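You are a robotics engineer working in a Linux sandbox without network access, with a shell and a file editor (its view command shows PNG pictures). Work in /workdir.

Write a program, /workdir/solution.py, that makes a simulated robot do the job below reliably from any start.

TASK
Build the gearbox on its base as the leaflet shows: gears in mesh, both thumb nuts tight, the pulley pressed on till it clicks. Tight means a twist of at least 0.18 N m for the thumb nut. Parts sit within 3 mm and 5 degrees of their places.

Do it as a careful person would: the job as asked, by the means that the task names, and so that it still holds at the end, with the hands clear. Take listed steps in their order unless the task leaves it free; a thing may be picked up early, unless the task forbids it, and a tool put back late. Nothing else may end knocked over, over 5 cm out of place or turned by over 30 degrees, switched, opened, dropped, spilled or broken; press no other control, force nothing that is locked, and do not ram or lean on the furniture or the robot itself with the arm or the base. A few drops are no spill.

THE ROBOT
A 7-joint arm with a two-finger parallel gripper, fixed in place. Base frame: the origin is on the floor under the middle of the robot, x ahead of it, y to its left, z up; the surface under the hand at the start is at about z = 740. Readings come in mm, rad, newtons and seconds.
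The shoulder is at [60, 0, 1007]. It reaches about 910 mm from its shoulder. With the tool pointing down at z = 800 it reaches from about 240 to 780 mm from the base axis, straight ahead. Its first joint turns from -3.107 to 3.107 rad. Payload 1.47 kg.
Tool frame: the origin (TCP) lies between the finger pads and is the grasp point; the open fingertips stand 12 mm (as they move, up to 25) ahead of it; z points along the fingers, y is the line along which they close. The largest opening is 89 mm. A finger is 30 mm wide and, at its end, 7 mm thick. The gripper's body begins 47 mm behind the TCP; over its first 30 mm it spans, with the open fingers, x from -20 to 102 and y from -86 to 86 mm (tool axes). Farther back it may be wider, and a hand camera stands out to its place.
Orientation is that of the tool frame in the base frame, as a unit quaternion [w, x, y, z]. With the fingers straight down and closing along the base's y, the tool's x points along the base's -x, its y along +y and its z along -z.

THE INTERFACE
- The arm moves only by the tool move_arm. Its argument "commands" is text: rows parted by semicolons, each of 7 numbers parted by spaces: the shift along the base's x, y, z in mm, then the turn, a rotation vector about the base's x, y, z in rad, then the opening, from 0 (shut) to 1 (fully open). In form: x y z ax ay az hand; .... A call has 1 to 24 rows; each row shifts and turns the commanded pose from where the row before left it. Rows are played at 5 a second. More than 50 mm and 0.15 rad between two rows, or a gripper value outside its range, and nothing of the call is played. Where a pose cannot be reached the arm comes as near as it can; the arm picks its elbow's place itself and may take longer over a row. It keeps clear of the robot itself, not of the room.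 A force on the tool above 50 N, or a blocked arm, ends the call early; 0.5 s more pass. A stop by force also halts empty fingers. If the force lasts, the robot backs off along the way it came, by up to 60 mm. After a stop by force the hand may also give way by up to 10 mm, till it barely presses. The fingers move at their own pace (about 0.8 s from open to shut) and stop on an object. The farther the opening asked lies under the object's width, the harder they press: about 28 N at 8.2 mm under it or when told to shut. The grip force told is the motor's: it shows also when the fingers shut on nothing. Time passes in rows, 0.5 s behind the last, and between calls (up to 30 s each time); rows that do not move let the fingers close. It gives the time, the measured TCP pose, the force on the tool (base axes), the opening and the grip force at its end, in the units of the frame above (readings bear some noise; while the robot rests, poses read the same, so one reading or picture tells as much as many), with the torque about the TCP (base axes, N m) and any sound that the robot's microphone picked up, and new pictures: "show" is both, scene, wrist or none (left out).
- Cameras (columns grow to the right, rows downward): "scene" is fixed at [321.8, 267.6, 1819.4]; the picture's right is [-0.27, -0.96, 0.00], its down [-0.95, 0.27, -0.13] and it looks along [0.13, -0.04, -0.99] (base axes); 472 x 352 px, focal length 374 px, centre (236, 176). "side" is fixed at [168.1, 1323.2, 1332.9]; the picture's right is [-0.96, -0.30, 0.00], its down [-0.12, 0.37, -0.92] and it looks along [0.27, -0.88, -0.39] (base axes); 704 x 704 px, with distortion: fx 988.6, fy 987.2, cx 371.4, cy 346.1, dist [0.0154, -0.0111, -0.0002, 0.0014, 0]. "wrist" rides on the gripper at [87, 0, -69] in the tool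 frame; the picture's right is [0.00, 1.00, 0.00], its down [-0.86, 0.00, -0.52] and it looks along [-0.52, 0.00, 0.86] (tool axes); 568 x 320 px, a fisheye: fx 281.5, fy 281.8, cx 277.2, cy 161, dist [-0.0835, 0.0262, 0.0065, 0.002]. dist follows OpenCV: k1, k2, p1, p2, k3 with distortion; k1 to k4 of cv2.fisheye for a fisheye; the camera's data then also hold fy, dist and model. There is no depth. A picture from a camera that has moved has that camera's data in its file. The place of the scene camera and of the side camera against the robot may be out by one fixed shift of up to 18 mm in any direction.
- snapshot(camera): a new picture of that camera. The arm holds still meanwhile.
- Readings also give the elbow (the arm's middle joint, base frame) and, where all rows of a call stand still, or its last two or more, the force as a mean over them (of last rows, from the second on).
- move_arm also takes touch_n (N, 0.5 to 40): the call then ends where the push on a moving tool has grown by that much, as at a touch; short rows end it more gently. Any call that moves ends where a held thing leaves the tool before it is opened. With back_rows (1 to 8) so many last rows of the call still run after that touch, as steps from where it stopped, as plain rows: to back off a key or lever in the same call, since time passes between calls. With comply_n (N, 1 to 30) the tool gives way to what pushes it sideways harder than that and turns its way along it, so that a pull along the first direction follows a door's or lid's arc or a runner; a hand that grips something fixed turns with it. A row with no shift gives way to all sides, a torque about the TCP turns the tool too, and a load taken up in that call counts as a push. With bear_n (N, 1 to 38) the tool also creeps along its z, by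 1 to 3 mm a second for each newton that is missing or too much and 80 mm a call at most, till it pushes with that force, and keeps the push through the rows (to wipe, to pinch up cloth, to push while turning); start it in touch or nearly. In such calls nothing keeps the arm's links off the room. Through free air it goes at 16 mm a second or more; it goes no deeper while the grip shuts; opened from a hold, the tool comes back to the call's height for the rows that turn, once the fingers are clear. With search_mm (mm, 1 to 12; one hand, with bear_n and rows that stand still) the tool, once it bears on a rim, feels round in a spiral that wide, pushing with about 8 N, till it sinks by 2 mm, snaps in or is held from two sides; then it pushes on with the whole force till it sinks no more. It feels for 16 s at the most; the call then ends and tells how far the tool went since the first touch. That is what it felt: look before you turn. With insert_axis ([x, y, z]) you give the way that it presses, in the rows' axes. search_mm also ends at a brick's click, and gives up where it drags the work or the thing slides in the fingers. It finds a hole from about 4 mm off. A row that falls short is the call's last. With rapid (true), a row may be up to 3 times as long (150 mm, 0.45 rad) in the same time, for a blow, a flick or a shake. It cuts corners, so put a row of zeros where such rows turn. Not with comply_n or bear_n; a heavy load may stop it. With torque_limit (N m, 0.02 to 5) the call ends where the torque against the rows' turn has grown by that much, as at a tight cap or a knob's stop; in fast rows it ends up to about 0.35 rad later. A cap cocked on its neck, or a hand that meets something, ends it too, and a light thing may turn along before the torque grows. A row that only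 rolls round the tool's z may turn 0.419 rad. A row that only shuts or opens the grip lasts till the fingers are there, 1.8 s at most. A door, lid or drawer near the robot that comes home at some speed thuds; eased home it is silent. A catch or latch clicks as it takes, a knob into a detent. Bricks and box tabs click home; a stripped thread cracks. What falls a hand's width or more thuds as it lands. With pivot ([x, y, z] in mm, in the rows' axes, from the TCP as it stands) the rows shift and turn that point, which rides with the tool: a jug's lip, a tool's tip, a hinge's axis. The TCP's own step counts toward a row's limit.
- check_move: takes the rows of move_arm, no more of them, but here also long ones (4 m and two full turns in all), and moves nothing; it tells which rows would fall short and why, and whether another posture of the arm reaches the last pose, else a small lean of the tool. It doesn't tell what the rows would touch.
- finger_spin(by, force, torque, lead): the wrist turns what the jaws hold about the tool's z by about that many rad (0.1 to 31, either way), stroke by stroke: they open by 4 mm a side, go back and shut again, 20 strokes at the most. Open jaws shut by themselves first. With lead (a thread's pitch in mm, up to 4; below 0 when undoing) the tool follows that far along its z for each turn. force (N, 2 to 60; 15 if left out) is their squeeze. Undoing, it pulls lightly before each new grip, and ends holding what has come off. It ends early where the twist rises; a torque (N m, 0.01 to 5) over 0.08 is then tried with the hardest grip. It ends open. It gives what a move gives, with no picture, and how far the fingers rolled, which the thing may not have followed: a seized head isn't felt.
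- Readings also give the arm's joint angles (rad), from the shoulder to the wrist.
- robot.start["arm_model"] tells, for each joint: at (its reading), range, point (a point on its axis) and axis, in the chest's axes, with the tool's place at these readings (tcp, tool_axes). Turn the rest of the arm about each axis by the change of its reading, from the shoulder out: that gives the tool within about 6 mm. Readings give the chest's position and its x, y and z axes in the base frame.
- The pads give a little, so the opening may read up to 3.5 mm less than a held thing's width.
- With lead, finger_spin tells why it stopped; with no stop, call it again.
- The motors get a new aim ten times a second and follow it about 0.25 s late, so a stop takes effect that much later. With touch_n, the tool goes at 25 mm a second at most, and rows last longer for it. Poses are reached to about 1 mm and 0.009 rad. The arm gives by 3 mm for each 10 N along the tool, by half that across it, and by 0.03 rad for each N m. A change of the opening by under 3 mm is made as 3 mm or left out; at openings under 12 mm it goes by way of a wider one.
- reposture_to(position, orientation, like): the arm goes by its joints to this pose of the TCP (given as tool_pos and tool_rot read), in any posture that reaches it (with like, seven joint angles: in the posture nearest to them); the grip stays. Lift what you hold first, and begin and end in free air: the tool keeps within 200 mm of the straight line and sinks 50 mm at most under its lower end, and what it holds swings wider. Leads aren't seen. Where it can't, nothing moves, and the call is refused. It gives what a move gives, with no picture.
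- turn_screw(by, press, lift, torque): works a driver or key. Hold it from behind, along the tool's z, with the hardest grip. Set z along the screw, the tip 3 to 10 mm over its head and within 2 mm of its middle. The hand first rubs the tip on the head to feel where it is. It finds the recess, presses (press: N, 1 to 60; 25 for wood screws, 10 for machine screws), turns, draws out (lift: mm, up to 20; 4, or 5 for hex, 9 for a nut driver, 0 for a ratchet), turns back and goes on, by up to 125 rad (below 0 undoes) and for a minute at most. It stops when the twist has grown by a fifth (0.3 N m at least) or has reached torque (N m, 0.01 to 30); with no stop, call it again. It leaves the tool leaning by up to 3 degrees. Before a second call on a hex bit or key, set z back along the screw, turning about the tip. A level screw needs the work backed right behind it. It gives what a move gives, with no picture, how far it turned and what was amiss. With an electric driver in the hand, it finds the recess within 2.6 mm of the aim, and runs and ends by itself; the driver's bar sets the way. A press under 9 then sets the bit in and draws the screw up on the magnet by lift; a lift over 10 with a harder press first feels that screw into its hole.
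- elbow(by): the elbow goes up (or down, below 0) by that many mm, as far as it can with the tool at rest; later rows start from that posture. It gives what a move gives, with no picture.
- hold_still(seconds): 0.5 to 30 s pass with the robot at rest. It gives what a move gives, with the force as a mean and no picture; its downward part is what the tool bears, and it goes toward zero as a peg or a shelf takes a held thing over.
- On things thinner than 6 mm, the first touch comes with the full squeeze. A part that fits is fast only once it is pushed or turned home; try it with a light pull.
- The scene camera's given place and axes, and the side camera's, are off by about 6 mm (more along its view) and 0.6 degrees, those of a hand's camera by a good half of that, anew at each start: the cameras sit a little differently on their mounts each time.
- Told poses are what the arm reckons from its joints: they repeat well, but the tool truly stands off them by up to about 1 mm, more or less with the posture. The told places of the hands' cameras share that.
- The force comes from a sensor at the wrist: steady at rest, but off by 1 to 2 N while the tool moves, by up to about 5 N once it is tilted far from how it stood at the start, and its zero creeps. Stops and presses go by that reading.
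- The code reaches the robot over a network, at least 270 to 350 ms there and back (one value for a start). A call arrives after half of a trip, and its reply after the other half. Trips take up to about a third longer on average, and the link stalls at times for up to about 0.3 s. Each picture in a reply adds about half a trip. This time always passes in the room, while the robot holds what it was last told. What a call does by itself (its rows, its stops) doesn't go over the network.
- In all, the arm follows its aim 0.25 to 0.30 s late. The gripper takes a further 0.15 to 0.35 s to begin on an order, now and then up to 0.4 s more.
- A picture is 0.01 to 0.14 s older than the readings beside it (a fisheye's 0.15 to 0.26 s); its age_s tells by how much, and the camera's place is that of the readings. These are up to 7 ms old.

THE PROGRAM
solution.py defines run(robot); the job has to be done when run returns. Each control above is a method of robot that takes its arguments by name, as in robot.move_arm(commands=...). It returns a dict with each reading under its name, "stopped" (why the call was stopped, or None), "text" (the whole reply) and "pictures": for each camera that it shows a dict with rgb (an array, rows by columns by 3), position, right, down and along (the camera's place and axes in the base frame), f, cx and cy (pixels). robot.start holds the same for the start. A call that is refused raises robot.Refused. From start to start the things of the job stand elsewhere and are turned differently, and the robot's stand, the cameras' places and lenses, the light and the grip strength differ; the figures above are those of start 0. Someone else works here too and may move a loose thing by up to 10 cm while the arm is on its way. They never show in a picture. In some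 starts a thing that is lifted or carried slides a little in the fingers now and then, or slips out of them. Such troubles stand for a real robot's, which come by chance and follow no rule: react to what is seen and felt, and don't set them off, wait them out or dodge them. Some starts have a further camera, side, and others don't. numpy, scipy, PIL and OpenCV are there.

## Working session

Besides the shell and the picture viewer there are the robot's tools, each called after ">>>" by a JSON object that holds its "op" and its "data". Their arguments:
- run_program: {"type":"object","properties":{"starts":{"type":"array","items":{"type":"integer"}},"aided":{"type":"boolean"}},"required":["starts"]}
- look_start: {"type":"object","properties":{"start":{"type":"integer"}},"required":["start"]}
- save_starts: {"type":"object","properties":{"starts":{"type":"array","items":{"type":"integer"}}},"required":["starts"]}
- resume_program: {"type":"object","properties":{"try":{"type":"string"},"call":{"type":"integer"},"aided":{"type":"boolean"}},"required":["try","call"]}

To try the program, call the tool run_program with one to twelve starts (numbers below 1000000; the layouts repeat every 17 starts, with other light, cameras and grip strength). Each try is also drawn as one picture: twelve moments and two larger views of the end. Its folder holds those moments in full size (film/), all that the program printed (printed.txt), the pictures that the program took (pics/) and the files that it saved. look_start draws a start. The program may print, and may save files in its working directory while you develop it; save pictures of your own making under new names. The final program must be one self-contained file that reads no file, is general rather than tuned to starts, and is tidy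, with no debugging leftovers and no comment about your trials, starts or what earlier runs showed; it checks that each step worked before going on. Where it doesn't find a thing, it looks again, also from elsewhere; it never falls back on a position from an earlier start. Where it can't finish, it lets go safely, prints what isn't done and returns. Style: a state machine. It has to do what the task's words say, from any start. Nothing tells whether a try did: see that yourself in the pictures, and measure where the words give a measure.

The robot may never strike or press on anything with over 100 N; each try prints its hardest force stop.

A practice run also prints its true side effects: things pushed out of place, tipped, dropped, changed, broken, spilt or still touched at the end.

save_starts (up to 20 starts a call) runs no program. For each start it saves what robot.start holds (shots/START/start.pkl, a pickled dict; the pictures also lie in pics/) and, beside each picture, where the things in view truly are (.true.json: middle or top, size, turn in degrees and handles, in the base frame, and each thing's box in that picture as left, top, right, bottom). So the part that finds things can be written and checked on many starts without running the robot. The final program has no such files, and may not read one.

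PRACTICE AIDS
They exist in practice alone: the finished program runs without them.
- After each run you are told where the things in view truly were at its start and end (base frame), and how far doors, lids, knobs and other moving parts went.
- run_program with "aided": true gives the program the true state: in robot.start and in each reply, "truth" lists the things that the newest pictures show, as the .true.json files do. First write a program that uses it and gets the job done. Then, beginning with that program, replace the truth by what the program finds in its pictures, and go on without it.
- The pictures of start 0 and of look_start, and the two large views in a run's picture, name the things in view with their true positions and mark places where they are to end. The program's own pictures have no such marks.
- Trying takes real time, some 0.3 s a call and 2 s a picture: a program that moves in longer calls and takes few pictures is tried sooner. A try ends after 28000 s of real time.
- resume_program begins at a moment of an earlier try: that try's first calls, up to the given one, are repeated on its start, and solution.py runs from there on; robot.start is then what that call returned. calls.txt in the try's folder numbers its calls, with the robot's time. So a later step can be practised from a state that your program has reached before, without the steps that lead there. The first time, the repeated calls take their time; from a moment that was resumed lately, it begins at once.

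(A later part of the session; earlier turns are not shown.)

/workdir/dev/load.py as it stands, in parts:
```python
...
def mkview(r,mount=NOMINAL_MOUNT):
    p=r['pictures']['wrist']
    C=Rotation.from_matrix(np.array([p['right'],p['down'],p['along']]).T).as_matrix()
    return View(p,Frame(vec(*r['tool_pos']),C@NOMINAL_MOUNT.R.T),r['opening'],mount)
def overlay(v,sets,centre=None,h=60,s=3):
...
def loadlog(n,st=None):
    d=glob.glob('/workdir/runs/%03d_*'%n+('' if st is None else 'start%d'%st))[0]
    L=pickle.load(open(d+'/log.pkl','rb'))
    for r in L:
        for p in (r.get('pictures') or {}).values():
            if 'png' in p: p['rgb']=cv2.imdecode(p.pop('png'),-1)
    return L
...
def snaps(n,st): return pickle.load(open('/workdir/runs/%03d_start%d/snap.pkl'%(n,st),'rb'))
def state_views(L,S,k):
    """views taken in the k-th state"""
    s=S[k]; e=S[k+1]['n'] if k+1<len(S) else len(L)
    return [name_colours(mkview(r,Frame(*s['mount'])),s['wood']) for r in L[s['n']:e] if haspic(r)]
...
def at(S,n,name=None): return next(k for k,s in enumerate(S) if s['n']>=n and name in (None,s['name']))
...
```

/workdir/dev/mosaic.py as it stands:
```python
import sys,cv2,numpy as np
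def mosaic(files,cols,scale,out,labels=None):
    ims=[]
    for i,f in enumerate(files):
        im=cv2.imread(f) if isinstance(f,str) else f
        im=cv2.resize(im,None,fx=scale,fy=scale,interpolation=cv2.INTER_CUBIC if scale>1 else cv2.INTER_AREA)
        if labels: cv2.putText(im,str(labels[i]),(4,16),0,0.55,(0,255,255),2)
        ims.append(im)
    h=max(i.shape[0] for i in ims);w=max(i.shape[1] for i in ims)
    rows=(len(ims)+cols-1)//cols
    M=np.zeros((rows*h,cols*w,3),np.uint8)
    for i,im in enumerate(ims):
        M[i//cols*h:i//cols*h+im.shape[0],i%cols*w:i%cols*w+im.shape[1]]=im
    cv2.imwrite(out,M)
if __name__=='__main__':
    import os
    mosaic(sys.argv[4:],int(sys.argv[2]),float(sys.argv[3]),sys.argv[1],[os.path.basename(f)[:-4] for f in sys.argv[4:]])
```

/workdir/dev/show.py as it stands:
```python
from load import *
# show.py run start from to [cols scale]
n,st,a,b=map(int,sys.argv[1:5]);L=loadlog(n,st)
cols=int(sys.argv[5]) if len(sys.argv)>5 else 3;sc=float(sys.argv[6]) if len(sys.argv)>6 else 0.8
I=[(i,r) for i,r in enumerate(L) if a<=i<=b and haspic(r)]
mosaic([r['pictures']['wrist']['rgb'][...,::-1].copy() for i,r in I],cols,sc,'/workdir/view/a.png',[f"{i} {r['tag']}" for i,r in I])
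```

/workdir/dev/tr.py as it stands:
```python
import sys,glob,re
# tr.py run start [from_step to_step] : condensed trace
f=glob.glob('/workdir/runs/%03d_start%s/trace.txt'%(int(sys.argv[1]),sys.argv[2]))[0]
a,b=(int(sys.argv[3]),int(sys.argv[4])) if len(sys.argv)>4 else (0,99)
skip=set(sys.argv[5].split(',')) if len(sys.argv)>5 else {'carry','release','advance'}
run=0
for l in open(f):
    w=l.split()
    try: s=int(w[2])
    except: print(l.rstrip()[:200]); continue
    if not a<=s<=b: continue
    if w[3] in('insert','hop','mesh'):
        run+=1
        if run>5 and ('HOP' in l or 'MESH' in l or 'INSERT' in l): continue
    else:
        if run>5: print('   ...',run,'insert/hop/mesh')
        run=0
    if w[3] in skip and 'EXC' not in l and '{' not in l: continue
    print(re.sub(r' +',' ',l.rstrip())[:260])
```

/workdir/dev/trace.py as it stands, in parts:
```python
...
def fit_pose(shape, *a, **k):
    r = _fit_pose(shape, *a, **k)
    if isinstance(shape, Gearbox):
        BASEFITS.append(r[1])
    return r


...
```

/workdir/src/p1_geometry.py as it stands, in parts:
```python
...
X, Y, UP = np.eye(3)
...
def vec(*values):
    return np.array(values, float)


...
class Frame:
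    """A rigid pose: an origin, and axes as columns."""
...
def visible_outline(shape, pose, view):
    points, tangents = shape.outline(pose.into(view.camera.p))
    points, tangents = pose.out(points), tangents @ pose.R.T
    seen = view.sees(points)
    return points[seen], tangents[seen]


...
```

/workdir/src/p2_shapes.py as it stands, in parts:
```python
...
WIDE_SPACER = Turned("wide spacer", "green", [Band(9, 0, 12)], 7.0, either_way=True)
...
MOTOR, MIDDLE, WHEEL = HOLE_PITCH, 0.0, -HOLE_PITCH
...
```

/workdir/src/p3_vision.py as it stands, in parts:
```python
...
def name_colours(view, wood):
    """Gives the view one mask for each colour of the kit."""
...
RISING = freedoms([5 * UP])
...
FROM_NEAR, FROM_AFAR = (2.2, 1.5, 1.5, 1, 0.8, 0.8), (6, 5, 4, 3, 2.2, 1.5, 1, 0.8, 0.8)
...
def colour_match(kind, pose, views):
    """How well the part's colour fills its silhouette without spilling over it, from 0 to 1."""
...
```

>>> {"op": "run_program", "data": {"starts": [160,161,163,165,169,170,173,176], "aided": true}}

```text
start 160: the program ran to its end; ended at 1427 s after 383 calls; force stops 0; side effects: none; picture: runs/026_start160/film.png
truly, at the start (base frame, mm): flange bearing middle [518.0, 348.0, 746.0], turned -72.0 degrees; flange bearing middle [586.0, 346.0, 746.0], turned -94.0 degrees; flange bearing middle [546.0, 227.0, 757.0], turned -116.0 degrees; flange bearing middle [634.0, 344.0, 746.0], turned 59.0 degrees; flange bearing middle [602.0, 225.0, 757.0], turned -19.0 degrees; flange bearing middle [515.0, 292.0, 757.0], turned -126.0 degrees; pinion shaft middle [701.0, 121.0, 790.0], turned 75.0 degrees; plain shaft middle [692.0, 220.0, 787.0], turned -90.0 degrees; hex shaft middle [692.0, 160.0, 794.0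], turned -90.0 degrees; double gear middle [506.0, -226.0, 763.0], turned -68.0 degrees; wide spacer middle [587.0, -417.0, 746.0], turned -157.0 degrees; output gear middle [704.0, -416.0, 752.0], turned -65.0 degrees; narrow spacer middle [671.0, -309.0, 757.0], turned 20.0 degrees; long standoff middle [703.0, -215.0, 775.0], turned -173.0 degrees; long standoff middle [692.0, -256.0, 775.0], turned -90.0 degrees; bearing plate middle [620.0, -280.0, 764.0], turned -90.0 degrees
truly, at the end (base frame, mm): flange bearing middle [635.0, 9.0, 764.0], turned -70.0 degrees; flange bearing middle [634.0, -30.0, 817.0], turned -113.0 degrees; flange bearing middle [635.0, -68.0, 764.0], turned -120.0 degrees; flange bearing middle [635.0, -68.0, 817.0], turned 56.0 degrees; flange bearing middle [634.0, -30.0, 764.0], turned -19.0 degrees; flange bearing middle [635.0, 9.0, 817.0], turned -126.0 degrees; pinion shaft middle [635.0, 9.0, 797.0], turned -177.0 degrees; plain shaft middle [634.0, -30.0, 793.0], turned -89.0 degrees; hex shaft middle [635.0, -68.0, 800.0], turned 154.0 degrees; double gear middle [634.0, -30.0, 784.0], turned -51.0 degrees; wide spacer middle [635.0, -69.0, 778.0], turned 96.0 degrees; output gear middle [635.0, -68.0, 796.0], turned 31.0 degrees; narrow spacer middle [634.0, -29.0, 802.0], turned 100.0 degrees; long standoff middle [634.0, -109.0, 786.0], turned -63.0 degrees; long standoff middle [635.0, 50.0, 786.0], turned -90.0 degrees; bearing plate middle [635.0, -30.0, 813.0], turned -90.0 degrees
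The gearbox is built.

start 161: the program ran to its end; ended at 1693 s after 423 calls; force stops 0; side effects: none; picture: runs/026_start161/film.png
truly, at the start (base frame, mm): flange bearing middle [638.0, 238.0, 757.0], turned -137.0 degrees; flange bearing middle [588.0, 257.0, 757.0], turned -176.0 degrees; flange bearing middle [642.0, 329.0, 757.0], turned -94.0 degrees; flange bearing middle [576.0, 163.0, 752.0], turned 47.0 degrees; flange bearing middle [526.0, 247.0, 757.0], turned -96.0 degrees; flange bearing middle [518.0, 295.0, 757.0], turned 164.0 degrees; pinion shaft middle [692.0, 330.0, 791.0], turned -90.0 degrees; plain shaft middle [692.0, 270.0, 787.0], turned -90.0 degrees; hex shaft middle [692.0, 210.0, 794.0], turned -90.0 degrees; double gear middle [520.0, -137.0, 763.0], turned -127.0 degrees; wide spacer middle [714.0, -355.0, 746.0], turned -6.0 degrees; output gear middle [597.0, -383.0, 752.0], turned 44.0 degrees; narrow spacer middle [672.0, -141.0, 757.0], turned -104.0 degrees; long standoff middle [514.0, -236.0, 775.0], turned -175.0 degrees; long standoff middle [680.0, -195.0, 775.0], turned -93.0 degrees; bearing plate middle [607.0, -216.0, 764.0], turned -93.0 degrees
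truly, at the end (base frame, mm): flange bearing middle [635.0, 20.0, 817.0], turned -138.0 degrees; flange bearing middle [635.0, 59.0, 764.0], turned -173.0 degrees; flange bearing middle [635.0, 20.0, 764.0], turned -34.0 degrees; flange bearing middle [634.0, -18.0, 817.0], turned -120.0 degrees; flange bearing middle [635.0, 59.0, 817.0], turned -98.0 degrees; flange bearing middle [634.0, -18.0, 764.0], turned 159.0 degrees; pinion shaft middle [635.0, 59.0, 797.0], turned -61.0 degrees; plain shaft middle [635.0, 20.0, 793.0], turned -91.0 degrees; hex shaft middle [634.0, -18.0, 800.0], turned 155.0 degrees; double gear middle [635.0, 20.0, 784.0], turned -117.0 degrees; wide spacer middle [634.0, -18.0, 778.0], turned -2.0 degrees; output gear middle [634.0, -18.0, 796.0], turned 33.0 degrees; narrow spacer middle [635.0, 21.0, 802.0], turned 27.0 degrees; long standoff middle [635.0, 100.0, 786.0], turned -165.0 degrees; long standoff middle [634.0, -60.0, 786.0], turned -94.0 degrees; bearing plate middle [634.0, 20.0, 813.0], turned -91.0 degrees
The gearbox is built.

start 163: the program ran to its end; ended at 1412 s after 367 calls; force stops 0; side effects: none; picture: runs/026_start163/film.png
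truly, at the start (base frame, mm): flange bearing middle [460.0, 330.0, 757.0], turned -90.0 degrees; flange bearing middle [597.0, 380.0, 751.0], turned -135.0 degrees; flange bearing middle [460.0, 270.0, 757.0], turned -90.0 degrees; flange bearing middle [586.0, 222.0, 757.0], turned -179.0 degrees; flange bearing middle [456.0, 164.0, 753.0], turned 70.0 degrees; flange bearing middle [518.0, 210.0, 757.0], turned -90.0 degrees; pinion shaft middle [470.0, 378.0, 779.0], turned -98.0 degrees; plain shaft middle [642.0, 270.0, 787.0], turned -90.0 degrees; hex shaft middle [642.0, 210.0, 794.0], turned -90.0 degrees; double gear middle [468.0, -147.0, 763.0], turned -110.0 degrees; wide spacer middle [459.0, -348.0, 749.0], turned 179.0 degrees; output gear middle [388.0, -302.0, 752.0], turned 177.0 degrees; narrow spacer middle [642.0, -254.0, 757.0], turned -90.0 degrees; long standoff middle [469.0, -251.0, 775.0], turned 168.0 degrees; long standoff middle [642.0, -206.0, 775.0], turned -90.0 degrees; bearing plate middle [570.0, -230.0, 764.0], turned -90.0 degrees
truly, at the end (base frame, mm): flange bearing middle [585.0, -18.0, 764.0], turned -90.0 degrees; flange bearing middle [585.0, 21.0, 817.0], turned -140.0 degrees; flange bearing middle [585.0, 59.0, 817.0], turned -91.0 degrees; flange bearing middle [585.0, 21.0, 764.0], turned -117.0 degrees; flange bearing middle [585.0, -18.0, 817.0], turned -109.0 degrees; flange bearing middle [585.0, 59.0, 764.0], turned -90.0 degrees; pinion shaft middle [585.0, 59.0, 797.0], turned -99.0 degrees; plain shaft middle [585.0, 21.0, 793.0], turned -84.0 degrees; hex shaft middle [585.0, -18.0, 800.0], turned -89.0 degrees; double gear middle [585.0, 21.0, 784.0], turned -114.0 degrees; wide spacer middle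 [585.0, -18.0, 778.0], turned 17.0 degrees; output gear middle [585.0, -18.0, 796.0], turned -148.0 degrees; narrow spacer middle [585.0, 21.0, 802.0], turned -80.0 degrees; long standoff middle [584.0, 101.0, 786.0], turned -170.0 degrees; long standoff middle [585.0, -60.0, 786.0], turned -91.0 degrees; bearing plate middle [585.0, 21.0, 813.0], turned -90.0 degrees
The gearbox is built.

start 165: the program ran to its end; ended at 1498 s after 386 calls; force stops 0; side effects: none; picture: runs/026_start165/film.png
truly, at the start (base frame, mm): flange bearing middle [657.0, 316.0, 757.0], turned -90.0 degrees; flange bearing middle [514.0, 396.0, 746.0], turned -136.0 degrees; flange bearing middle [516.0, 267.0, 757.0], turned -92.0 degrees; flange bearing middle [591.0, 322.0, 757.0], turned -43.0 degrees; flange bearing middle [539.0, 160.0, 753.0], turned 1.0 degrees; flange bearing middle [573.0, 205.0, 757.0], turned -92.0 degrees; pinion shaft middle [574.0, 370.0, 779.0], turned 93.0 degrees; plain shaft middle [698.0, 262.0, 787.0], turned -92.0 degrees; hex shaft middle [697.0, 202.0, 794.0], turned -92.0 degrees; double gear middle [513.0, -162.0, 763.0], turned 124.0 degrees; wide spacer middle [629.0, -367.0, 746.0], turned 80.0 degrees; output gear middle [489.0, -287.0, 763.0], turned 95.0 degrees; narrow spacer middle [571.0, -239.0, 757.0], turned -85.0 degrees; long standoff middle [692.0, -132.0, 775.0], turned -118.0 degrees; long standoff middle [692.0, -206.0, 775.0], turned -90.0 degrees; bearing plate middle [620.0, -230.0, 764.0], turned -90.0 degrees
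truly, at the end (base frame, mm): flange bearing middle [635.0, 21.0, 764.0], turned -10.0 degrees; flange bearing middle [635.0, 59.0, 817.0], turned -136.0 degrees; flange bearing middle [635.0, 21.0, 817.0], turned -90.0 degrees; flange bearing middle [635.0, -18.0, 764.0], turned -46.0 degrees; flange bearing middle [635.0, -18.0, 817.0], turned 161.0 degrees; flange bearing middle [635.0, 59.0, 764.0], turned -94.0 degrees; pinion shaft middle [635.0, 59.0, 797.0], turned -94.0 degrees; plain shaft middle [635.0, 21.0, 793.0], turned -90.0 degrees; hex shaft middle [635.0, -18.0, 800.0], turned 143.0 degrees; double gear middle [635.0, 21.0, 784.0], turned 135.0 degrees; wide spacer middle [635.0, -18.0, 778.0], turned -28.0 degrees; output gear middle [635.0, -18.0, 796.0], turned 83.0 degrees; narrow spacer middle [635.0, 21.0, 802.0], turned -13.0 degrees; long standoff middle [635.0, -59.0, 786.0], turned -118.0 degrees; long standoff middle [635.0, 100.0, 786.0], turned -90.0 degrees; bearing plate middle [635.0, 21.0, 813.0], turned -90.0 degrees
The gearbox is built.

start 169: the program ran to its end; ended at 1486 s after 404 calls; force stops 0; side effects: none; picture: runs/026_start169/film.png
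truly, at the start (base frame, mm): flange bearing middle [500.0, 228.0, 757.0], turned 149.0 degrees; flange bearing middle [418.0, 280.0, 757.0], turned -90.0 degrees; flange bearing middle [366.0, 254.0, 757.0], turned -7.0 degrees; flange bearing middle [414.0, 203.0, 757.0], turned -173.0 degrees; flange bearing middle [360.0, 160.0, 757.0], turned -90.0 degrees; flange bearing middle [460.0, 289.0, 757.0], turned -88.0 degrees; pinion shaft middle [463.0, 331.0, 779.0], turned 1.0 degrees; plain shaft middle [542.0, 220.0, 787.0], turned -90.0 degrees; hex shaft middle [542.0, 160.0, 794.0], turned -90.0 degrees; double gear middle [369.0, -246.0, 763.0], turned -47.0 degrees; wide spacer middle [584.0, -340.0, 749.0], turned -89.0 degrees; output gear middle [466.0, -436.0, 752.0], turned -146.0 degrees; narrow spacer middle [543.0, -224.0, 757.0], turned -39.0 degrees; long standoff middle [524.0, -188.0, 775.0], turned 150.0 degrees; long standoff middle [542.0, -256.0, 775.0], turned -90.0 degrees; bearing plate middle [470.0, -280.0, 764.0], turned -90.0 degrees
truly, at the end (base frame, mm): flange bearing middle [485.0, -68.0, 764.0], turned -131.0 degrees; flange bearing middle [485.0, 9.0, 764.0], turned -40.0 degrees; flange bearing middle [485.0, 9.0, 817.0], turned -8.0 degrees; flange bearing middle [485.0, -30.0, 817.0], turned -173.0 degrees; flange bearing middle [485.0, -68.0, 817.0], turned -39.0 degrees; flange bearing middle [485.0, -30.0, 764.0], turned -84.0 degrees; pinion shaft middle [485.0, 9.0, 797.0], turned 1.0 degrees; plain shaft middle [485.0, -30.0, 793.0], turned -89.0 degrees; hex shaft middle [485.0, -68.0, 800.0], turned 88.0 degrees; double gear middle [485.0, -30.0, 784.0], turned -20.0 degrees; wide spacer middle [485.0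, -68.0, 778.0], turned -61.0 degrees; output gear middle [484.0, -68.0, 796.0], turned -152.0 degrees; narrow spacer middle [485.0, -30.0, 802.0], turned -38.0 degrees; long standoff middle [484.0, -109.0, 786.0], turned 10.0 degrees; long standoff middle [485.0, 51.0, 786.0], turned -80.0 degrees; bearing plate middle [485.0, -29.0, 813.0], turned -90.0 degrees
The gearbox is built.

start 170: the program ran to its end; ended at 1474 s after 347 calls; force stops 0; side effects: none; picture: runs/026_start170/film.png
truly, at the start (base frame, mm): flange bearing middle [472.0, 514.0, 757.0], turned -117.0 degrees; flange bearing middle [589.0, 372.0, 757.0], turned 156.0 degrees; flange bearing middle [590.0, 325.0, 757.0], turned 95.0 degrees; flange bearing middle [518.0, 420.0, 757.0], turned -90.0 degrees; flange bearing middle [460.0, 360.0, 757.0], turned -90.0 degrees; flange bearing middle [523.0, 548.0, 746.0], turned 2.0 degrees; pinion shaft middle [630.0, 550.0, 779.0], turned 170.0 degrees; plain shaft middle [642.0, 420.0, 787.0], turned -90.0 degrees; hex shaft middle [642.0, 360.0, 794.0], turned -90.0 degrees; double gear middle [459.0, 29.0, 761.0], turned -127.0 degrees; wide spacer middle [463.0, -211.0, 746.0], turned -157.0 degrees; output gear middle [708.0, -188.0, 752.0], turned 51.0 degrees; narrow spacer middle [477.0, -113.0, 757.0], turned 69.0 degrees; long standoff middle [521.0, 48.0, 747.0], turned -180.0 degrees; long standoff middle [642.0, -56.0, 775.0], turned -90.0 degrees; bearing plate middle [570.0, -80.0, 764.0], turned -90.0 degrees
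truly, at the end (base frame, mm): flange bearing middle [584.0, 209.0, 764.0], turned -116.0 degrees; flange bearing middle [584.0, 209.0, 817.0], turned 157.0 degrees; flange bearing middle [584.0, 170.0, 764.0], turned 116.0 degrees; flange bearing middle [584.0, 132.0, 764.0], turned -91.0 degrees; flange bearing middle [584.0, 170.0, 817.0], turned -90.0 degrees; flange bearing middle [584.0, 132.0, 817.0], turned 12.0 degrees; pinion shaft middle [584.0, 209.0, 797.0], turned -139.0 degrees; plain shaft middle [584.0, 170.0, 793.0], turned -59.0 degrees; hex shaft middle [584.0, 132.0, 800.0], turned 77.0 degrees; double gear middle [584.0, 170.0, 784.0], turned -137.0 degrees; wide spacer middle [584.0, 131.0, 778.0], turned 19.0 degrees; output gear middle [584.0, 132.0, 796.0], turned 15.0 degrees; narrow spacer middle [584.0, 170.0, 802.0], turned 69.0 degrees; long standoff middle [584.0, 90.0, 786.0], turned -11.0 degrees; long standoff middle [584.0, 250.0, 786.0], turned -79.0 degrees; bearing plate middle [584.0, 170.0, 813.0], turned -90.0 degrees
The gearbox is built.

start 173: the program ran to its end; ended at 1319 s after 337 calls; force stops 0; side effects: none; picture: runs/026_start173/film.png
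truly, at the start (base frame, mm): flange bearing middle [509.0, 469.0, 757.0], turned -67.0 degrees; flange bearing middle [530.0, 355.0, 757.0], turned -139.0 degrees; flange bearing middle [506.0, 419.0, 757.0], turned 10.0 degrees; flange bearing middle [589.0, 352.0, 757.0], turned 2.0 degrees; flange bearing middle [615.0, 278.0, 757.0], turned -59.0 degrees; flange bearing middle [562.0, 481.0, 751.0], turned 83.0 degrees; pinion shaft middle [563.0, 294.0, 790.0], turned -177.0 degrees; plain shaft middle [692.0, 370.0, 787.0], turned -90.0 degrees; hex shaft middle [692.0, 310.0, 794.0], turned -90.0 degrees; double gear middle [533.0, -43.0, 763.0], turned -50.0 degrees; wide spacer middle [603.0, -256.0, 746.0], turned -31.0 degrees; output gear middle [523.0, -208.0, 763.0], turned 85.0 degrees; narrow spacer middle [563.0, -115.0, 757.0], turned 110.0 degrees; long standoff middle [673.0, -31.0, 775.0], turned -59.0 degrees; long standoff middle [692.0, -106.0, 775.0], turned -90.0 degrees; bearing plate middle [620.0, -130.0, 764.0], turned -90.0 degrees
truly, at the end (base frame, mm): flange bearing middle [634.0, 81.0, 764.0], turned -69.0 degrees; flange bearing middle [634.0, 158.0, 764.0], turned -139.0 degrees; flange bearing middle [634.0, 120.0, 764.0], turned 9.0 degrees; flange bearing middle [634.0, 120.0, 817.0], turned 32.0 degrees; flange bearing middle [634.0, 158.0, 817.0], turned -59.0 degrees; flange bearing middle [634.0, 81.0, 817.0], turned 103.0 degrees; pinion shaft middle [634.0, 158.0, 797.0], turned -177.0 degrees; plain shaft middle [634.0, 120.0, 793.0], turned -32.0 degrees; hex shaft middle [634.0, 81.0, 800.0], turned -174.0 degrees; double gear middle [634.0, 120.0, 784.0], turned -64.0 degrees; wide spacer middle [634.0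, 81.0, 778.0], turned -121.0 degrees; output gear middle [634.0, 81.0, 796.0], turned 64.0 degrees; narrow spacer middle [634.0, 120.0, 802.0], turned 170.0 degrees; long standoff middle [634.0, 200.0, 786.0], turned -18.0 degrees; long standoff middle [634.0, 40.0, 786.0], turned -90.0 degrees; bearing plate middle [634.0, 120.0, 813.0], turned -90.0 degrees
The gearbox is built.

start 176: the program ran to its end; ended at 1240 s after 330 calls; force stops 0; side effects: none; picture: runs/026_start176/film.png
truly, at the start (base frame, mm): flange bearing middle [635.0, 453.0, 746.0], turned -145.0 degrees; flange bearing middle [588.0, 278.0, 757.0], turned -79.0 degrees; flange bearing middle [460.0, 320.0, 757.0], turned -90.0 degrees; flange bearing middle [581.0, 331.0, 757.0], turned 89.0 degrees; flange bearing middle [535.0, 248.0, 757.0], turned -152.0 degrees; flange bearing middle [494.0, 456.0, 746.0], turned 161.0 degrees; pinion shaft middle [642.0, 380.0, 791.0], turned -90.0 degrees; plain shaft middle [642.0, 320.0, 787.0], turned -90.0 degrees; hex shaft middle [642.0, 260.0, 794.0], turned -90.0 degrees; double gear middle [456.0, -116.0, 763.0], turned -30.0 degrees; wide spacer middle [702.0, -301.0, 746.0], turned 50.0 degrees; output gear middle [466.0, -264.0, 763.0], turned 6.0 degrees; narrow spacer middle [642.0, -204.0, 757.0], turned -90.0 degrees; long standoff middle [642.0, -108.0, 775.0], turned -90.0 degrees; long standoff middle [642.0, -156.0, 775.0], turned -90.0 degrees; bearing plate middle [570.0, -180.0, 764.0], turned -90.0 degrees
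truly, at the end (base frame, mm): flange bearing middle [585.0, 32.0, 817.0], turned -128.0 degrees; flange bearing middle [585.0, 70.0, 764.0], turned -20.0 degrees; flange bearing middle [585.0, 32.0, 764.0], turned -90.0 degrees; flange bearing middle [585.0, 109.0, 817.0], turned 88.0 degrees; flange bearing middle [585.0, 109.0, 764.0], turned -151.0 degrees; flange bearing middle [585.0, 70.0, 817.0], turned 161.0 degrees; pinion shaft middle [585.0, 109.0, 797.0], turned -90.0 degrees; plain shaft middle [585.0, 70.0, 793.0], turned -89.0 degrees; hex shaft middle [585.0, 32.0, 800.0], turned -119.0 degrees; double gear middle [585.0, 71.0, 784.0], turned -36.0 degrees; wide spacer middle [585.0, 32.0, 778.0], turned 92.0 degrees; output gear middle [585.0, 32.0, 796.0], turned -2.0 degrees; narrow spacer middle [585.0, 71.0, 802.0], turned -91.0 degrees; long standoff middle [585.0, -9.0, 786.0], turned 61.0 degrees; long standoff middle [585.0, 151.0, 786.0], turned -60.0 degrees; bearing plate middle [585.0, 70.0, 813.0], turned -90.0 degrees
The gearbox is built.
```

```bash
cd /workdir; python3 dev/odd.py 26 | grep -v " hop " | grep -v " press \| mesh \|measure ->APP" | cut -c1-190
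```

```text
== 026_start160
#15 0 survey ->CHOOSE missing [] hex shaft:0.55 cpu35
#73 3 carry EXC Dropped() stopped in row 5: the held thing left the tool; the commanded pose is now the measured one [0. 0.3 -0.3] 0.0
#74 3 recover ->SEARCH last [51. 124.4 103. ]
#77 3 search ->CHOOSE missing []
#91 3 carry EXC Dropped() stopped in row 10: the held thing left the tool; the commanded pose is now the measured one [0.2 -0.2 -0.4] 0.0
#92 3 recover ->SEARCH last [44.7 73.6 88.7]
#95 3 search ->CHOOSE missing []
#109 3 carry ->SET_DO
#110 3 set_down ->CHOOSE
#126 3 insert ->HOP h 7.8/-4.0 F[0.1 -0.6 1.1] off[0. 0. 0.] stops 1
#132 3 verify ->ADVANC z -0.1 s0.30 views 0 |true [0.3 0. -0.3] T0
#266 14 align ->INSERT dheld [0. 0. 3.8] dbase [0.5 0.2 0. ]/0.66 [-0. -0. 1.4]-0/0.38 [-0. -0.3 3.8]-0/0.74 |true [-0.3 0.5 -0.1] T0
#292 16 spin ->VERIFY +++0.175:851.4:the twist at the wrist rose to the torqu
#309 16 tighten ->ADVANC -0.01 0.0 0.0 0.23 0.18 0.17 0.18 0.2 0.22 0.0 -0.01 -0.01
#332 17 spin ->VERIFY +++0.192:852.3:the twist at the wrist rose to the torqu
#349 17 tighten ->ADVANC -0.01 0.0 -0.01 0.23 0.16 0.2 0.21 0.21 0.22 0.01 0.0 0.0
END 383 calls [] 0 left
== 026_start161
#15 0 survey ->CHOOSE missing [] be:0.55T57 thumb nut:0.60T48 pulley:0.68T31 hex shaft:0.54 cpu35
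#40 0 insert ->HOP h -0.7/-5.0 F[0. 0.3 -0.1] off[0. 0. 0.] stops 1
#41 0 insert ->HOP h 1.8/-5.0 F[-0.1 0.3 0.4] off[0. -1.7 0. ] stops 1
#42 0 insert ->HOP h 0.2/-5.0 F[0.4 -0.4 0.2] off[0. 1.7 0. ] stops 1
#43 0 insert ->HOP h -0.1/-5.0 F[0.7 0.3 0.7] off[-1.5 -0.8 0. ] stops 1
#54 1 carry EXC Dropped() stopped in row 4: the held thing left the tool; the commanded pose is now the measured one [-0.1 -0.2 0.3] 0.0
#55 1 recover ->SEARCH last [5.9 263.6 36.8]
#58 1 search ->CHOOSE missing []
#76 1 insert ->HOP h -1.5/-5.0 F[-0.2 -0.2 0.2] off[-0.1 -0.1 0. ] stops 3
#79 1 insert ->HOP h -1.5/-5.0 F[-5.1 3.1 7.9] off[-0.9 -0.5 0. ] stops 4
#84 1 insert ->HOP h -1.8/-5.0 F[-0.7 -1.9 6.6] off[-0.5 0.8 0. ] stops 3
#188 9 align ->INSERT dheld [-0. -0. 2.5] dbase [0.3 0.5 0. ]/0.78 turn -0.3 [0. 0. 2.5]0/0.62 [0. -0. 2.6]0/0.63 |true [-0.3 0.8 -0.2] T1
#226 12 carry EXC Dropped() stopped in row 7: the held thing left the tool; the commanded pose is now the measured one [0.3 0. 0.5] 3.2
#227 12 recover ->SEARCH last [-18.4 -153. 97.4]
#230 12 search ->CHOOSE missing []
#299 16 spin ->VERIFY +++4.747:851.0:the twist at the wrist rose to the torqu
#316 16 tighten ->ADVANC 0.02 0.02 0.04 0.23 0.18 0.18 0.21 0.25 0.02 0.01 0.01
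#339 17 spin ->VERIFY +++8.814:850.9: +8.535:851.3:the twist at the wrist rose to the torqu
#363 17 tighten ->ADVANC 0.01 0.02 0.02 0.11 0.16 0.2 0.2 0.2 0.24 0.2 0.17 0.17 0.18 0.02 0.02 0.02 0.1 0.13 0.19 0.19 0.19 0.23 0.01 0.01 0.01
#396 18 insert ->HOP h 80.1/64.2 F[0. 0.3 1.2] off[0. 0. 0.] stops 1
#397 18 insert ->HOP h 80.2/64.2 F[-0.3 0.2 1.1] off[-0.3 -1.7 0. ] stops 1
#398 18 insert ->HOP h 71.7/64.2 F[-0.2 0. 1.1] off[1. 1.7 0. ] stops 5
#403 18 insert ->RELEAS h 68.1/64.2 F[1.2 1.7 4.9] off[0.7 0.6 0. ] stops 4
#408 18 release ->INSPEC
#411 18 inspect ->PRESS z -0.7 s0.73 views 2
END 423 calls [] 0 left
== 026_start163
#15 0 survey ->CHOOSE missing [] be:0.72T41 be:0.69T60 wide spac:0.66T90 thumb nut:0.69T17 cpu34
#61 1 insert ->RELEAS h -2.9/-5.0 F[-1.5 -3.6 5.6] off[-0.2 -1.3 0. ] stops 4
#66 1 release ->INSPEC
#69 1 inspect ->ADVANC z -1.1 s0.91 views 2 |true [0.5 0.2 -0.5] T0
#78 2 insert ->RELEAS h -2.5/-5.0 F[-0.9 -2.4 5.5] off[-0.5 -0.9 0. ] stops 3
#83 2 release ->INSPEC
#86 2 inspect ->ADVANC z -1.2 s0.91 views 2 |true [0.5 1. -0.5] T0 cpu4
#137 6 verify ->INSPEC z 13.6 s0.49 views 0 |true [0.5 1.2 -1. ] T0
#137 6 inspect ->ADVANC z -3.8 s0.58 views 2 |true [0.5 1. -1. ] T0
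#264 16 spin ->VERIFY +++7.086:854.9:the grip shut on nothing {'the grip shut on nothing'}
#281 16 tighten ->ADVANC 0.01 0.01 0.01 0.0 0.2 0.18 0.12 0.19 0.14 0.2 0.18 0.24 0.21 0.16 0.01 0.0 -0.01
#314 17 spin ->VERIFY +++0.175:856.6:the twist at the wrist rose to the torqu
#331 17 tighten ->ADVANC 0.0 0.0 0.02 0.14 0.16 0.15 0.16 0.2 0.2 0.19 0.2 0.18 0.17 0.0 -0.01 -0.01
END 367 calls [] 0 left
== 026_start165
#15 0 survey ->CHOOSE missing [] be:0.65T59 thumb nut:0.55 cpu32
#74 3 carry EXC Dropped() None [0.1 0.2 -0.9] 8.0
#75 3 recover ->INSPEC last [-0. 38.8 58.6]
#78 3 inspect ->SEARCH z 4.3 s0.24 views 2 |true [-0. 12.8 0.6] T29 cpu6
#80 3 search ->SURVEY missing ['pinion shaft']
#85 3 survey ->CHOOSE missing []
#112 3 align ->INSERT dbase [0.1 1.4 0. ]/0.61 [-0. -0.3 0.5]-0/0.09 [-0.2 -0.1 3.6]-0/0.10 |true [-5.1 13.7 -12.7] T68
#116 3 verify ->INSPEC z 11.8 s0.24 views 0 |true [-6.1 24.4 -19.4] T111
#116 3 inspect ->CHOOSE z 32.8 s0.61 views 2 |true [-6.3 25.8 -19.4] T111 cpu4
#143 4 align ->INSERT dheld [-0. 0. 2.3] dbase [-0.3 -0.4 0. ]/0.85 [0. -0.2 0.3]0/0.19 [0. -0.5 2.3]0/0.37 |true [-0.2 -0.3 0. ] T0
#179 7 insert ->RELEAS h 12.7/10.0 F[-2.3 -0.9 6.4] off[-0.4 -0.6 0. ] turn -1.9 stops 2
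#185 7 release ->INSPEC
#188 7 inspect ->ADVANC z -0.4 s0.73 views 2 |true [-0.2 0.4 -0.4] T0 cpu3
#302 16 spin ->VERIFY +++0.175:852.0:the twist at the wrist rose to the torqu
#319 16 tighten ->ADVANC -0.01 0.01 0.05 0.2 0.21 0.24 0.23 0.01 0.0 0.0
#340 17 spin ->VERIFY +++0.175:852.0:the twist at the wrist rose to the torqu
#357 17 tighten ->ADVANC 0.0 0.01 -0.02 0.28 0.28 0.01 0.01 0.01
END 386 calls [] 0 left
== 026_start169
#15 0 survey ->CHOOSE missing [] wide spac:0.69T90 cpu24
#62 2 align ->INSERT dheld [-0. -0. 4.1] dbase [0.2 -0. 0. ]/0.83 [0. -0. 0.8]0/0.29 [0. -0.7 4.1]0/0.80 |true [-0.5 0.8 -0.2] T0
#108 6 carry ->SET_DO
#109 6 set_down ->CHOOSE
#130 6 verify ->INSPEC z 0.3 s0.13 views 0 |true [0.4 0.5 -0.3] T180
#130 6 inspect ->ADVANC z 0.4 s0.34 views 2 |true [0.4 -0.1 -0.3] T180
#219 12 insert ->HOP h 54.8/48.0 F[-0.8 -0.1 2.1] off[-0.2 0.1 0. ] turn -0.4 stops 3
#222 12 insert ->HOP h 54.9/48.0 F[-0.1 -3.1 1.7] off[0.5 -0.2 0. ] turn -0.4 stops 5
#227 12 insert ->HOP h 55.1/48.0 F[-0.5 0.8 1.6] off[-0. -1.2 0. ] turn -0.4 stops 4
#231 12 insert ->RELEAS h 49.1/48.0 F[-4. -2.1 4.9] off[0.4 0.2 0. ] turn -0.4 stops 4
#254 14 grasp EXC Dropped() stopped in row 2: the held thing left the tool; the commanded pose is now the measured one [-0.8 -0.1 0. ] 0.0
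#257 14 recover ->SEARCH last [-71.1 232.5 10.4]
#260 14 search ->CHOOSE missing []
#287 15 align ->INSERT dheld [0.6 0. 3.3] dbase [0.4 0.3 0. ]/0.79 [0.2 -0.1 0.9]0/0.33 [0.6 -0.7 3.3]0/0.75 |true [0.1 0.5 -0.4] T0
#302 16 spin ->VERIFY +++0.175:851.9:the twist at the wrist rose to the torqu
#319 16 tighten ->ADVANC -0.02 0.0 -0.02 0.2 0.27 0.27 -0.01 -0.01 -0.02
#334 17 carry EXC Dropped() stopped in row 4: the held thing left the tool; the commanded pose is now the measured one [-1.3 0.1 -0.1] 0.0
#335 17 recover ->SEARCH last [-99.8 312.2 10.8]
#338 17 search ->CHOOSE missing []
#357 17 spin ->VERIFY +++0.175:851.9:the twist at the wrist rose to the torqu
#374 17 tighten ->ADVANC -0.01 0.0 0.01 0.16 0.25 0.2 0.18 0.22 -0.01 -0.01 -0.01
END 404 calls [] 0 left
== 026_start170
#15 0 survey ->CHOOSE missing [] double ge:0.96T21 stan:0.84T90 cpu32
#183 11 verify ->INSPEC z 10.9 s0.39 views 0 |true [-0.6 0. -0.1] T180
#183 11 inspect ->ADVANC z -0.2 s0.66 views 2 |true [-0.7 -0.6 -0.1] T180
#245 16 spin ->VERIFY +++8.552:851.0: 11.676:851.4: 0.454:851.5:the twist at the wrist rose to the torqu
#268 16 tighten ->ADVANC 0.02 0.02 -0.01 0.16 0.22 0.21 0.16 0.19 0.16 0.21 0.23 0.25 0.02 0.02 0.01
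#294 17 spin ->VERIFY +++4.747:851.6:the twist at the wrist rose to the torqu
#311 17 tighten ->ADVANC 0.01 0.01 -0.03 0.18 0.16 0.17 0.16 0.16 0.22 0.18 0.16 0.16 0.23 0.0 0.0 0.0
END 347 calls [] 0 left
== 026_start173
#15 0 survey ->CHOOSE missing [] be:0.73T38 thumb nut:0.64T58 cpu31
#235 16 spin ->VERIFY +++6.493:850.4:the twist at the wrist rose to the torqu
#252 16 tighten ->ADVANC 0.0 0.0 0.0 0.17 0.22 0.2 0.16 0.22 0.0 0.0 -0.01
#275 17 spin ->VERIFY +++1.117:851.7:the twist at the wrist rose to the torqu
#292 17 tighten ->ADVANC 0.0 0.0 0.01 0.17 0.19 0.18 0.17 0.12 0.16 0.15 0.16 0.16 0.15 0.0 -0.01 -0.01 0.18 0.17 0.21 0.21 0.0 0.0 0.0
END 337 calls [] 0 left
== 026_start176
#15 0 survey ->CHOOSE missing [] cpu27
#53 1 insert ->RELEAS h -2.1/-5.0 F[0.2 -0.2 0.5] off[-0.1 -0.1 0. ] stops 3
#56 1 release ->INSPEC
#59 1 inspect ->ADVANC z -0.4 s0.89 views 2 |true [0.2 -0.2 0.3] T0 cpu3
#236 16 spin ->VERIFY +++0.175:851.4:the twist at the wrist rose to the torqu
#253 16 tighten ->ADVANC 0.01 0.01 0.04 0.21 0.2 0.25 0.26 0.0 0.0 0.0
#274 17 spin ->VERIFY +++0.175:851.5:the twist at the wrist rose to the torqu
#291 17 tighten ->ADVANC 0.01 0.01 0.04 0.17 0.2 0.25 0.26 0.01 0.0 0.0
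#308 18 insert ->HOP h 78.2/64.2 F[0. -0.2 0.5] off[0.1 -0. 0. ] stops 3
#311 18 insert ->HOP h 78.2/64.2 F[0. -0.3 0.1] off[0.1 -1.7 0. ] stops 3
#314 18 insert ->HOP h 80.0/64.2 F[0.4 -0.2 0.6] off[-0. 1.7 0. ] stops 1
#315 18 insert ->RELEAS h 65.3/64.2 F[2.5 0.3 1.1] off[-1.1 -0.9 0. ] stops 3
END 330 calls [] 0 left
```

```bash
cd /workdir; python3 dev/tr.py 26 165 3 3 | cut -c1-200 | tail -24; python3 dev/show.py 26 165 104 113
```

```text
 235 #68 3 measure ->APPROA pinion shaft [-61. 349.8 16.6] T0 s0.78 c0.4 w12 sl0 h90 t0 o22.0 True |true [-0.3 0. 0. ] T0
 243 #70 3 approach ->GRASP shift [ 0.3 -0.1 0. ] 0.73/T0/z740.6 0.72/T0/z740.0
 247 #71 3 grasp ->CARRY opening 11.9 F[-0.1 0.2 -0.4]
 255 #74 3 carry EXC Dropped() None [ 0.1 0.2 -0.9] 8.0
 260 #75 3 recover ->INSPEC last [-0. 38.8 58.6]
 265 #78 3 inspect ->SEARCH z 4.3 s0.24 views 2 |true [-0. 12.8 0.6] T29 cpu6
 271 #80 3 search ->SURVEY missing ['pinion shaft'] thumb nut:0.55 flange be:0.72T64 cpu16
 290 #85 3 survey ->CHOOSE missing [] thumb nut:0.55 flange be:0.72T64 pinion sh:0.38T98 cpu48
 356 #102 3 choose ->MEASUR pinion shaft [-6.9 44.2 19.5] T98 s0.38 J3 0.1
 393 #104 3 measure ->APPROA pinion shaft [ 1.3 40.3 18.4] T97 s0.45 c8.5 w27.4 sl45 h86 t53 o37.4 True |true [-1.3 11. 17.1] T29 cpu7
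 401 #107 3 approach ->GRASP shift [-0. -0. -0.4] 0.40/T97/z785.4 0.39/T97/z784.7
 413 #108 3 grasp ->CARRY opening 28.0 F[-0.5 1. -0.5]
 426 #112 3 align ->INSERT dheld [0. 0. 0.] dbase [0.1 1.4 0. ]/0.61 turn 0.0 [-0. -0.3 0.5]-0/0.09 [-0.2 -0.1 3.6]-0/0.10 |true [ -5.1 13.7 -12.7] T68
 426 #112 3 insert ->RELEAS h 2.0/2.1 F[-0.2 0.1 0.4] off[0. 0. 0.] turn 0.0 stops 0
 436 #116 3 verify ->INSPEC z 11.8 s0.24 views 0 |true [ -6.1 24.4 -19.4] T111
 436 #116 3 inspect ->CHOOSE z 32.8 s0.61 views 2 |true [ -6.3 25.8 -19.4] T111 cpu4
 443 #118 3 choose ->MEASUR pinion shaft [-6.1 62.6 14.3] T112 s0.61 J3 0.2
 451 #120 3 measure ->APPROA pinion shaft [-6.3 63.6 15.9] T111 s0.72 c9.9 w27.4 sl45 h-72 t66 o37.4 True |true [ 0.1 0.8 -0.3] T111 cpu4
 460 #123 3 approach ->GRASP shift [ 0. -0.1 -0.3] 0.69/T110/z791.3 0.68/T109/z790.0
 474 #125 3 grasp ->CARRY opening 27.6 F[-0.8 1.4 -1. ]
 490 #130 3 align ->INSERT dheld [0. 0. 0.] dbase [0. 0.9 0. ]/0.50 turn 0.0 [ 0. -0.2 -0.1]-0/0.20 [-0.1 -0.3 0.3]-0/0.21 |true [-0.2 -1. 0.7] T1
 490 #130 3 insert ->RELEAS h 1.3/1.6 F[ 0.8 -0.6 0.3] off[-0.1 0.1 0. ] turn 0.0 stops 2
 504 #136 3 verify ->ADVANC z 1.7 s0.37 views 0 |true [-0.3 0. -0.4] T0
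END 386 calls [] 0 left
```

View /workdir/view/a.png

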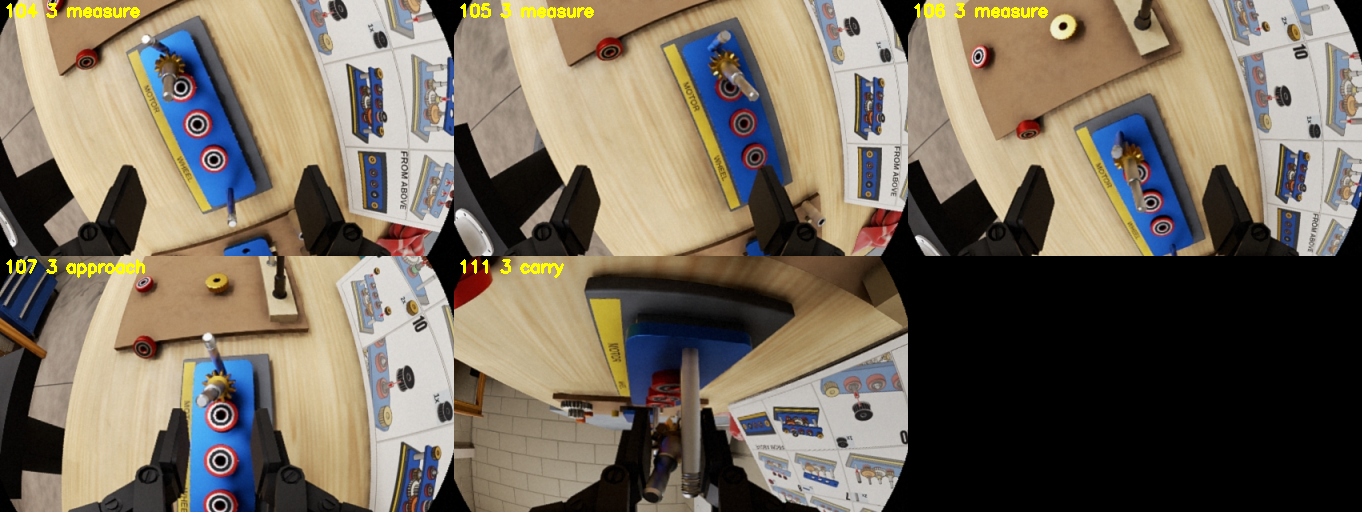

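```bash
cd /workdir; cat > dev/t5.py <<'E'
from load import *
ims=[]
for st,n in ((169,130),(163,137)):
    L=loadlog(26,st);S=snaps(26,st);k=at(S,n,'inspect');s=S[k]
    V=[name_colours(mkview(L[n-1],Frame(*s['mount'])),s['wood'])]+state_views(L,S,k)
    seat=Frame(*s['base'])@Frame(vec(0,WHEEL,10))
    for v in V:
        print(st,fit_pose(WIDE_SPACER,seat,[v],RISING,FROM_NEAR)[1],colour_match(WIDE_SPACER,seat,[v]))
        ims.append(overlay(v,[],seat.p+UP*6,40,2));ims.append(overlay(v,[visible_outline(WIDE_SPACER,seat,v)[0]],seat.p+UP*6,40,2))
mosaic(ims,6,1.3,'/workdir/view/a.png')
E
cd dev; python3 t5.py; cd ..; for k in 0 1 2 3 4 5 6 7 8 9 10 11 12 13 14 15 16 17 18; do echo -n "$k: "; cat runs/02[456]*/trace.txt runs/018*/trace.txt | awk -v k=$k '$3==k && ($4=="verify"||$4=="inspect") && $5!="->INSPEC" {printf "%s%s\n",substr($8,3),($4=="inspect"?"i":"")}' | sort | head -8 | tr '\n' ' '; echo; done
```

```text
169 0.26291058564473374 0.3022412824832797
169 0.5235163779219645 0.9335765640090139
169 0.5071472983972235 0.8097686375321337
163 0.5065595381116449 0.9944375070950164
163 0.5331363136427087 0.9706457925636007
163 0.5797030530326301 0.8597768073750607
0: .64 .72 .73 .77 .78 .78i .79 .79 
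1: .73 .76 .76 .76 .80 .81 .81 .82 
2: .73 .73 .78 .78 .79 .79 .81 .81 
3: .24i .30 .34 .37 .42 .43 .43 .46 
4: .39 .45 .46 .49 .49 .49 .49 .50 
5: .49 .51 .51 .52 .53 .53 .53 .53 
6: .34 .34i .43 .44 .44 .45 .46 .47 
7: .41 .41 .43 .45 .50 .50 .51 .51 
8: .34 .35 .35 .36 .39 .40 .41 .41 
9: .27 .38 .43 .44 .51 .60 .61 .62 
10: .50 .50 .52 .52 .55 .57 .57 .57 
11: .34 .37 .38 .40 .41 .42 .42 .42 
12: .49 .51 .53 .55 .56 .56 .57 .59 
13: .60 .66 .67 .67 .67 .68 .68 .69 
14: .70 .70 .72 .72 .73 .73 .75 .76 
15: .35 .40 .50 .60 .63 .64 .66 .66 
16: .33 .40 .41 .42 .44 .44 .44 .46 
17: .34 .36 .38 .38 .39 .40 .43 .43 
18: .34 .35 .44 .44 .49 .51 .52 .54 
```

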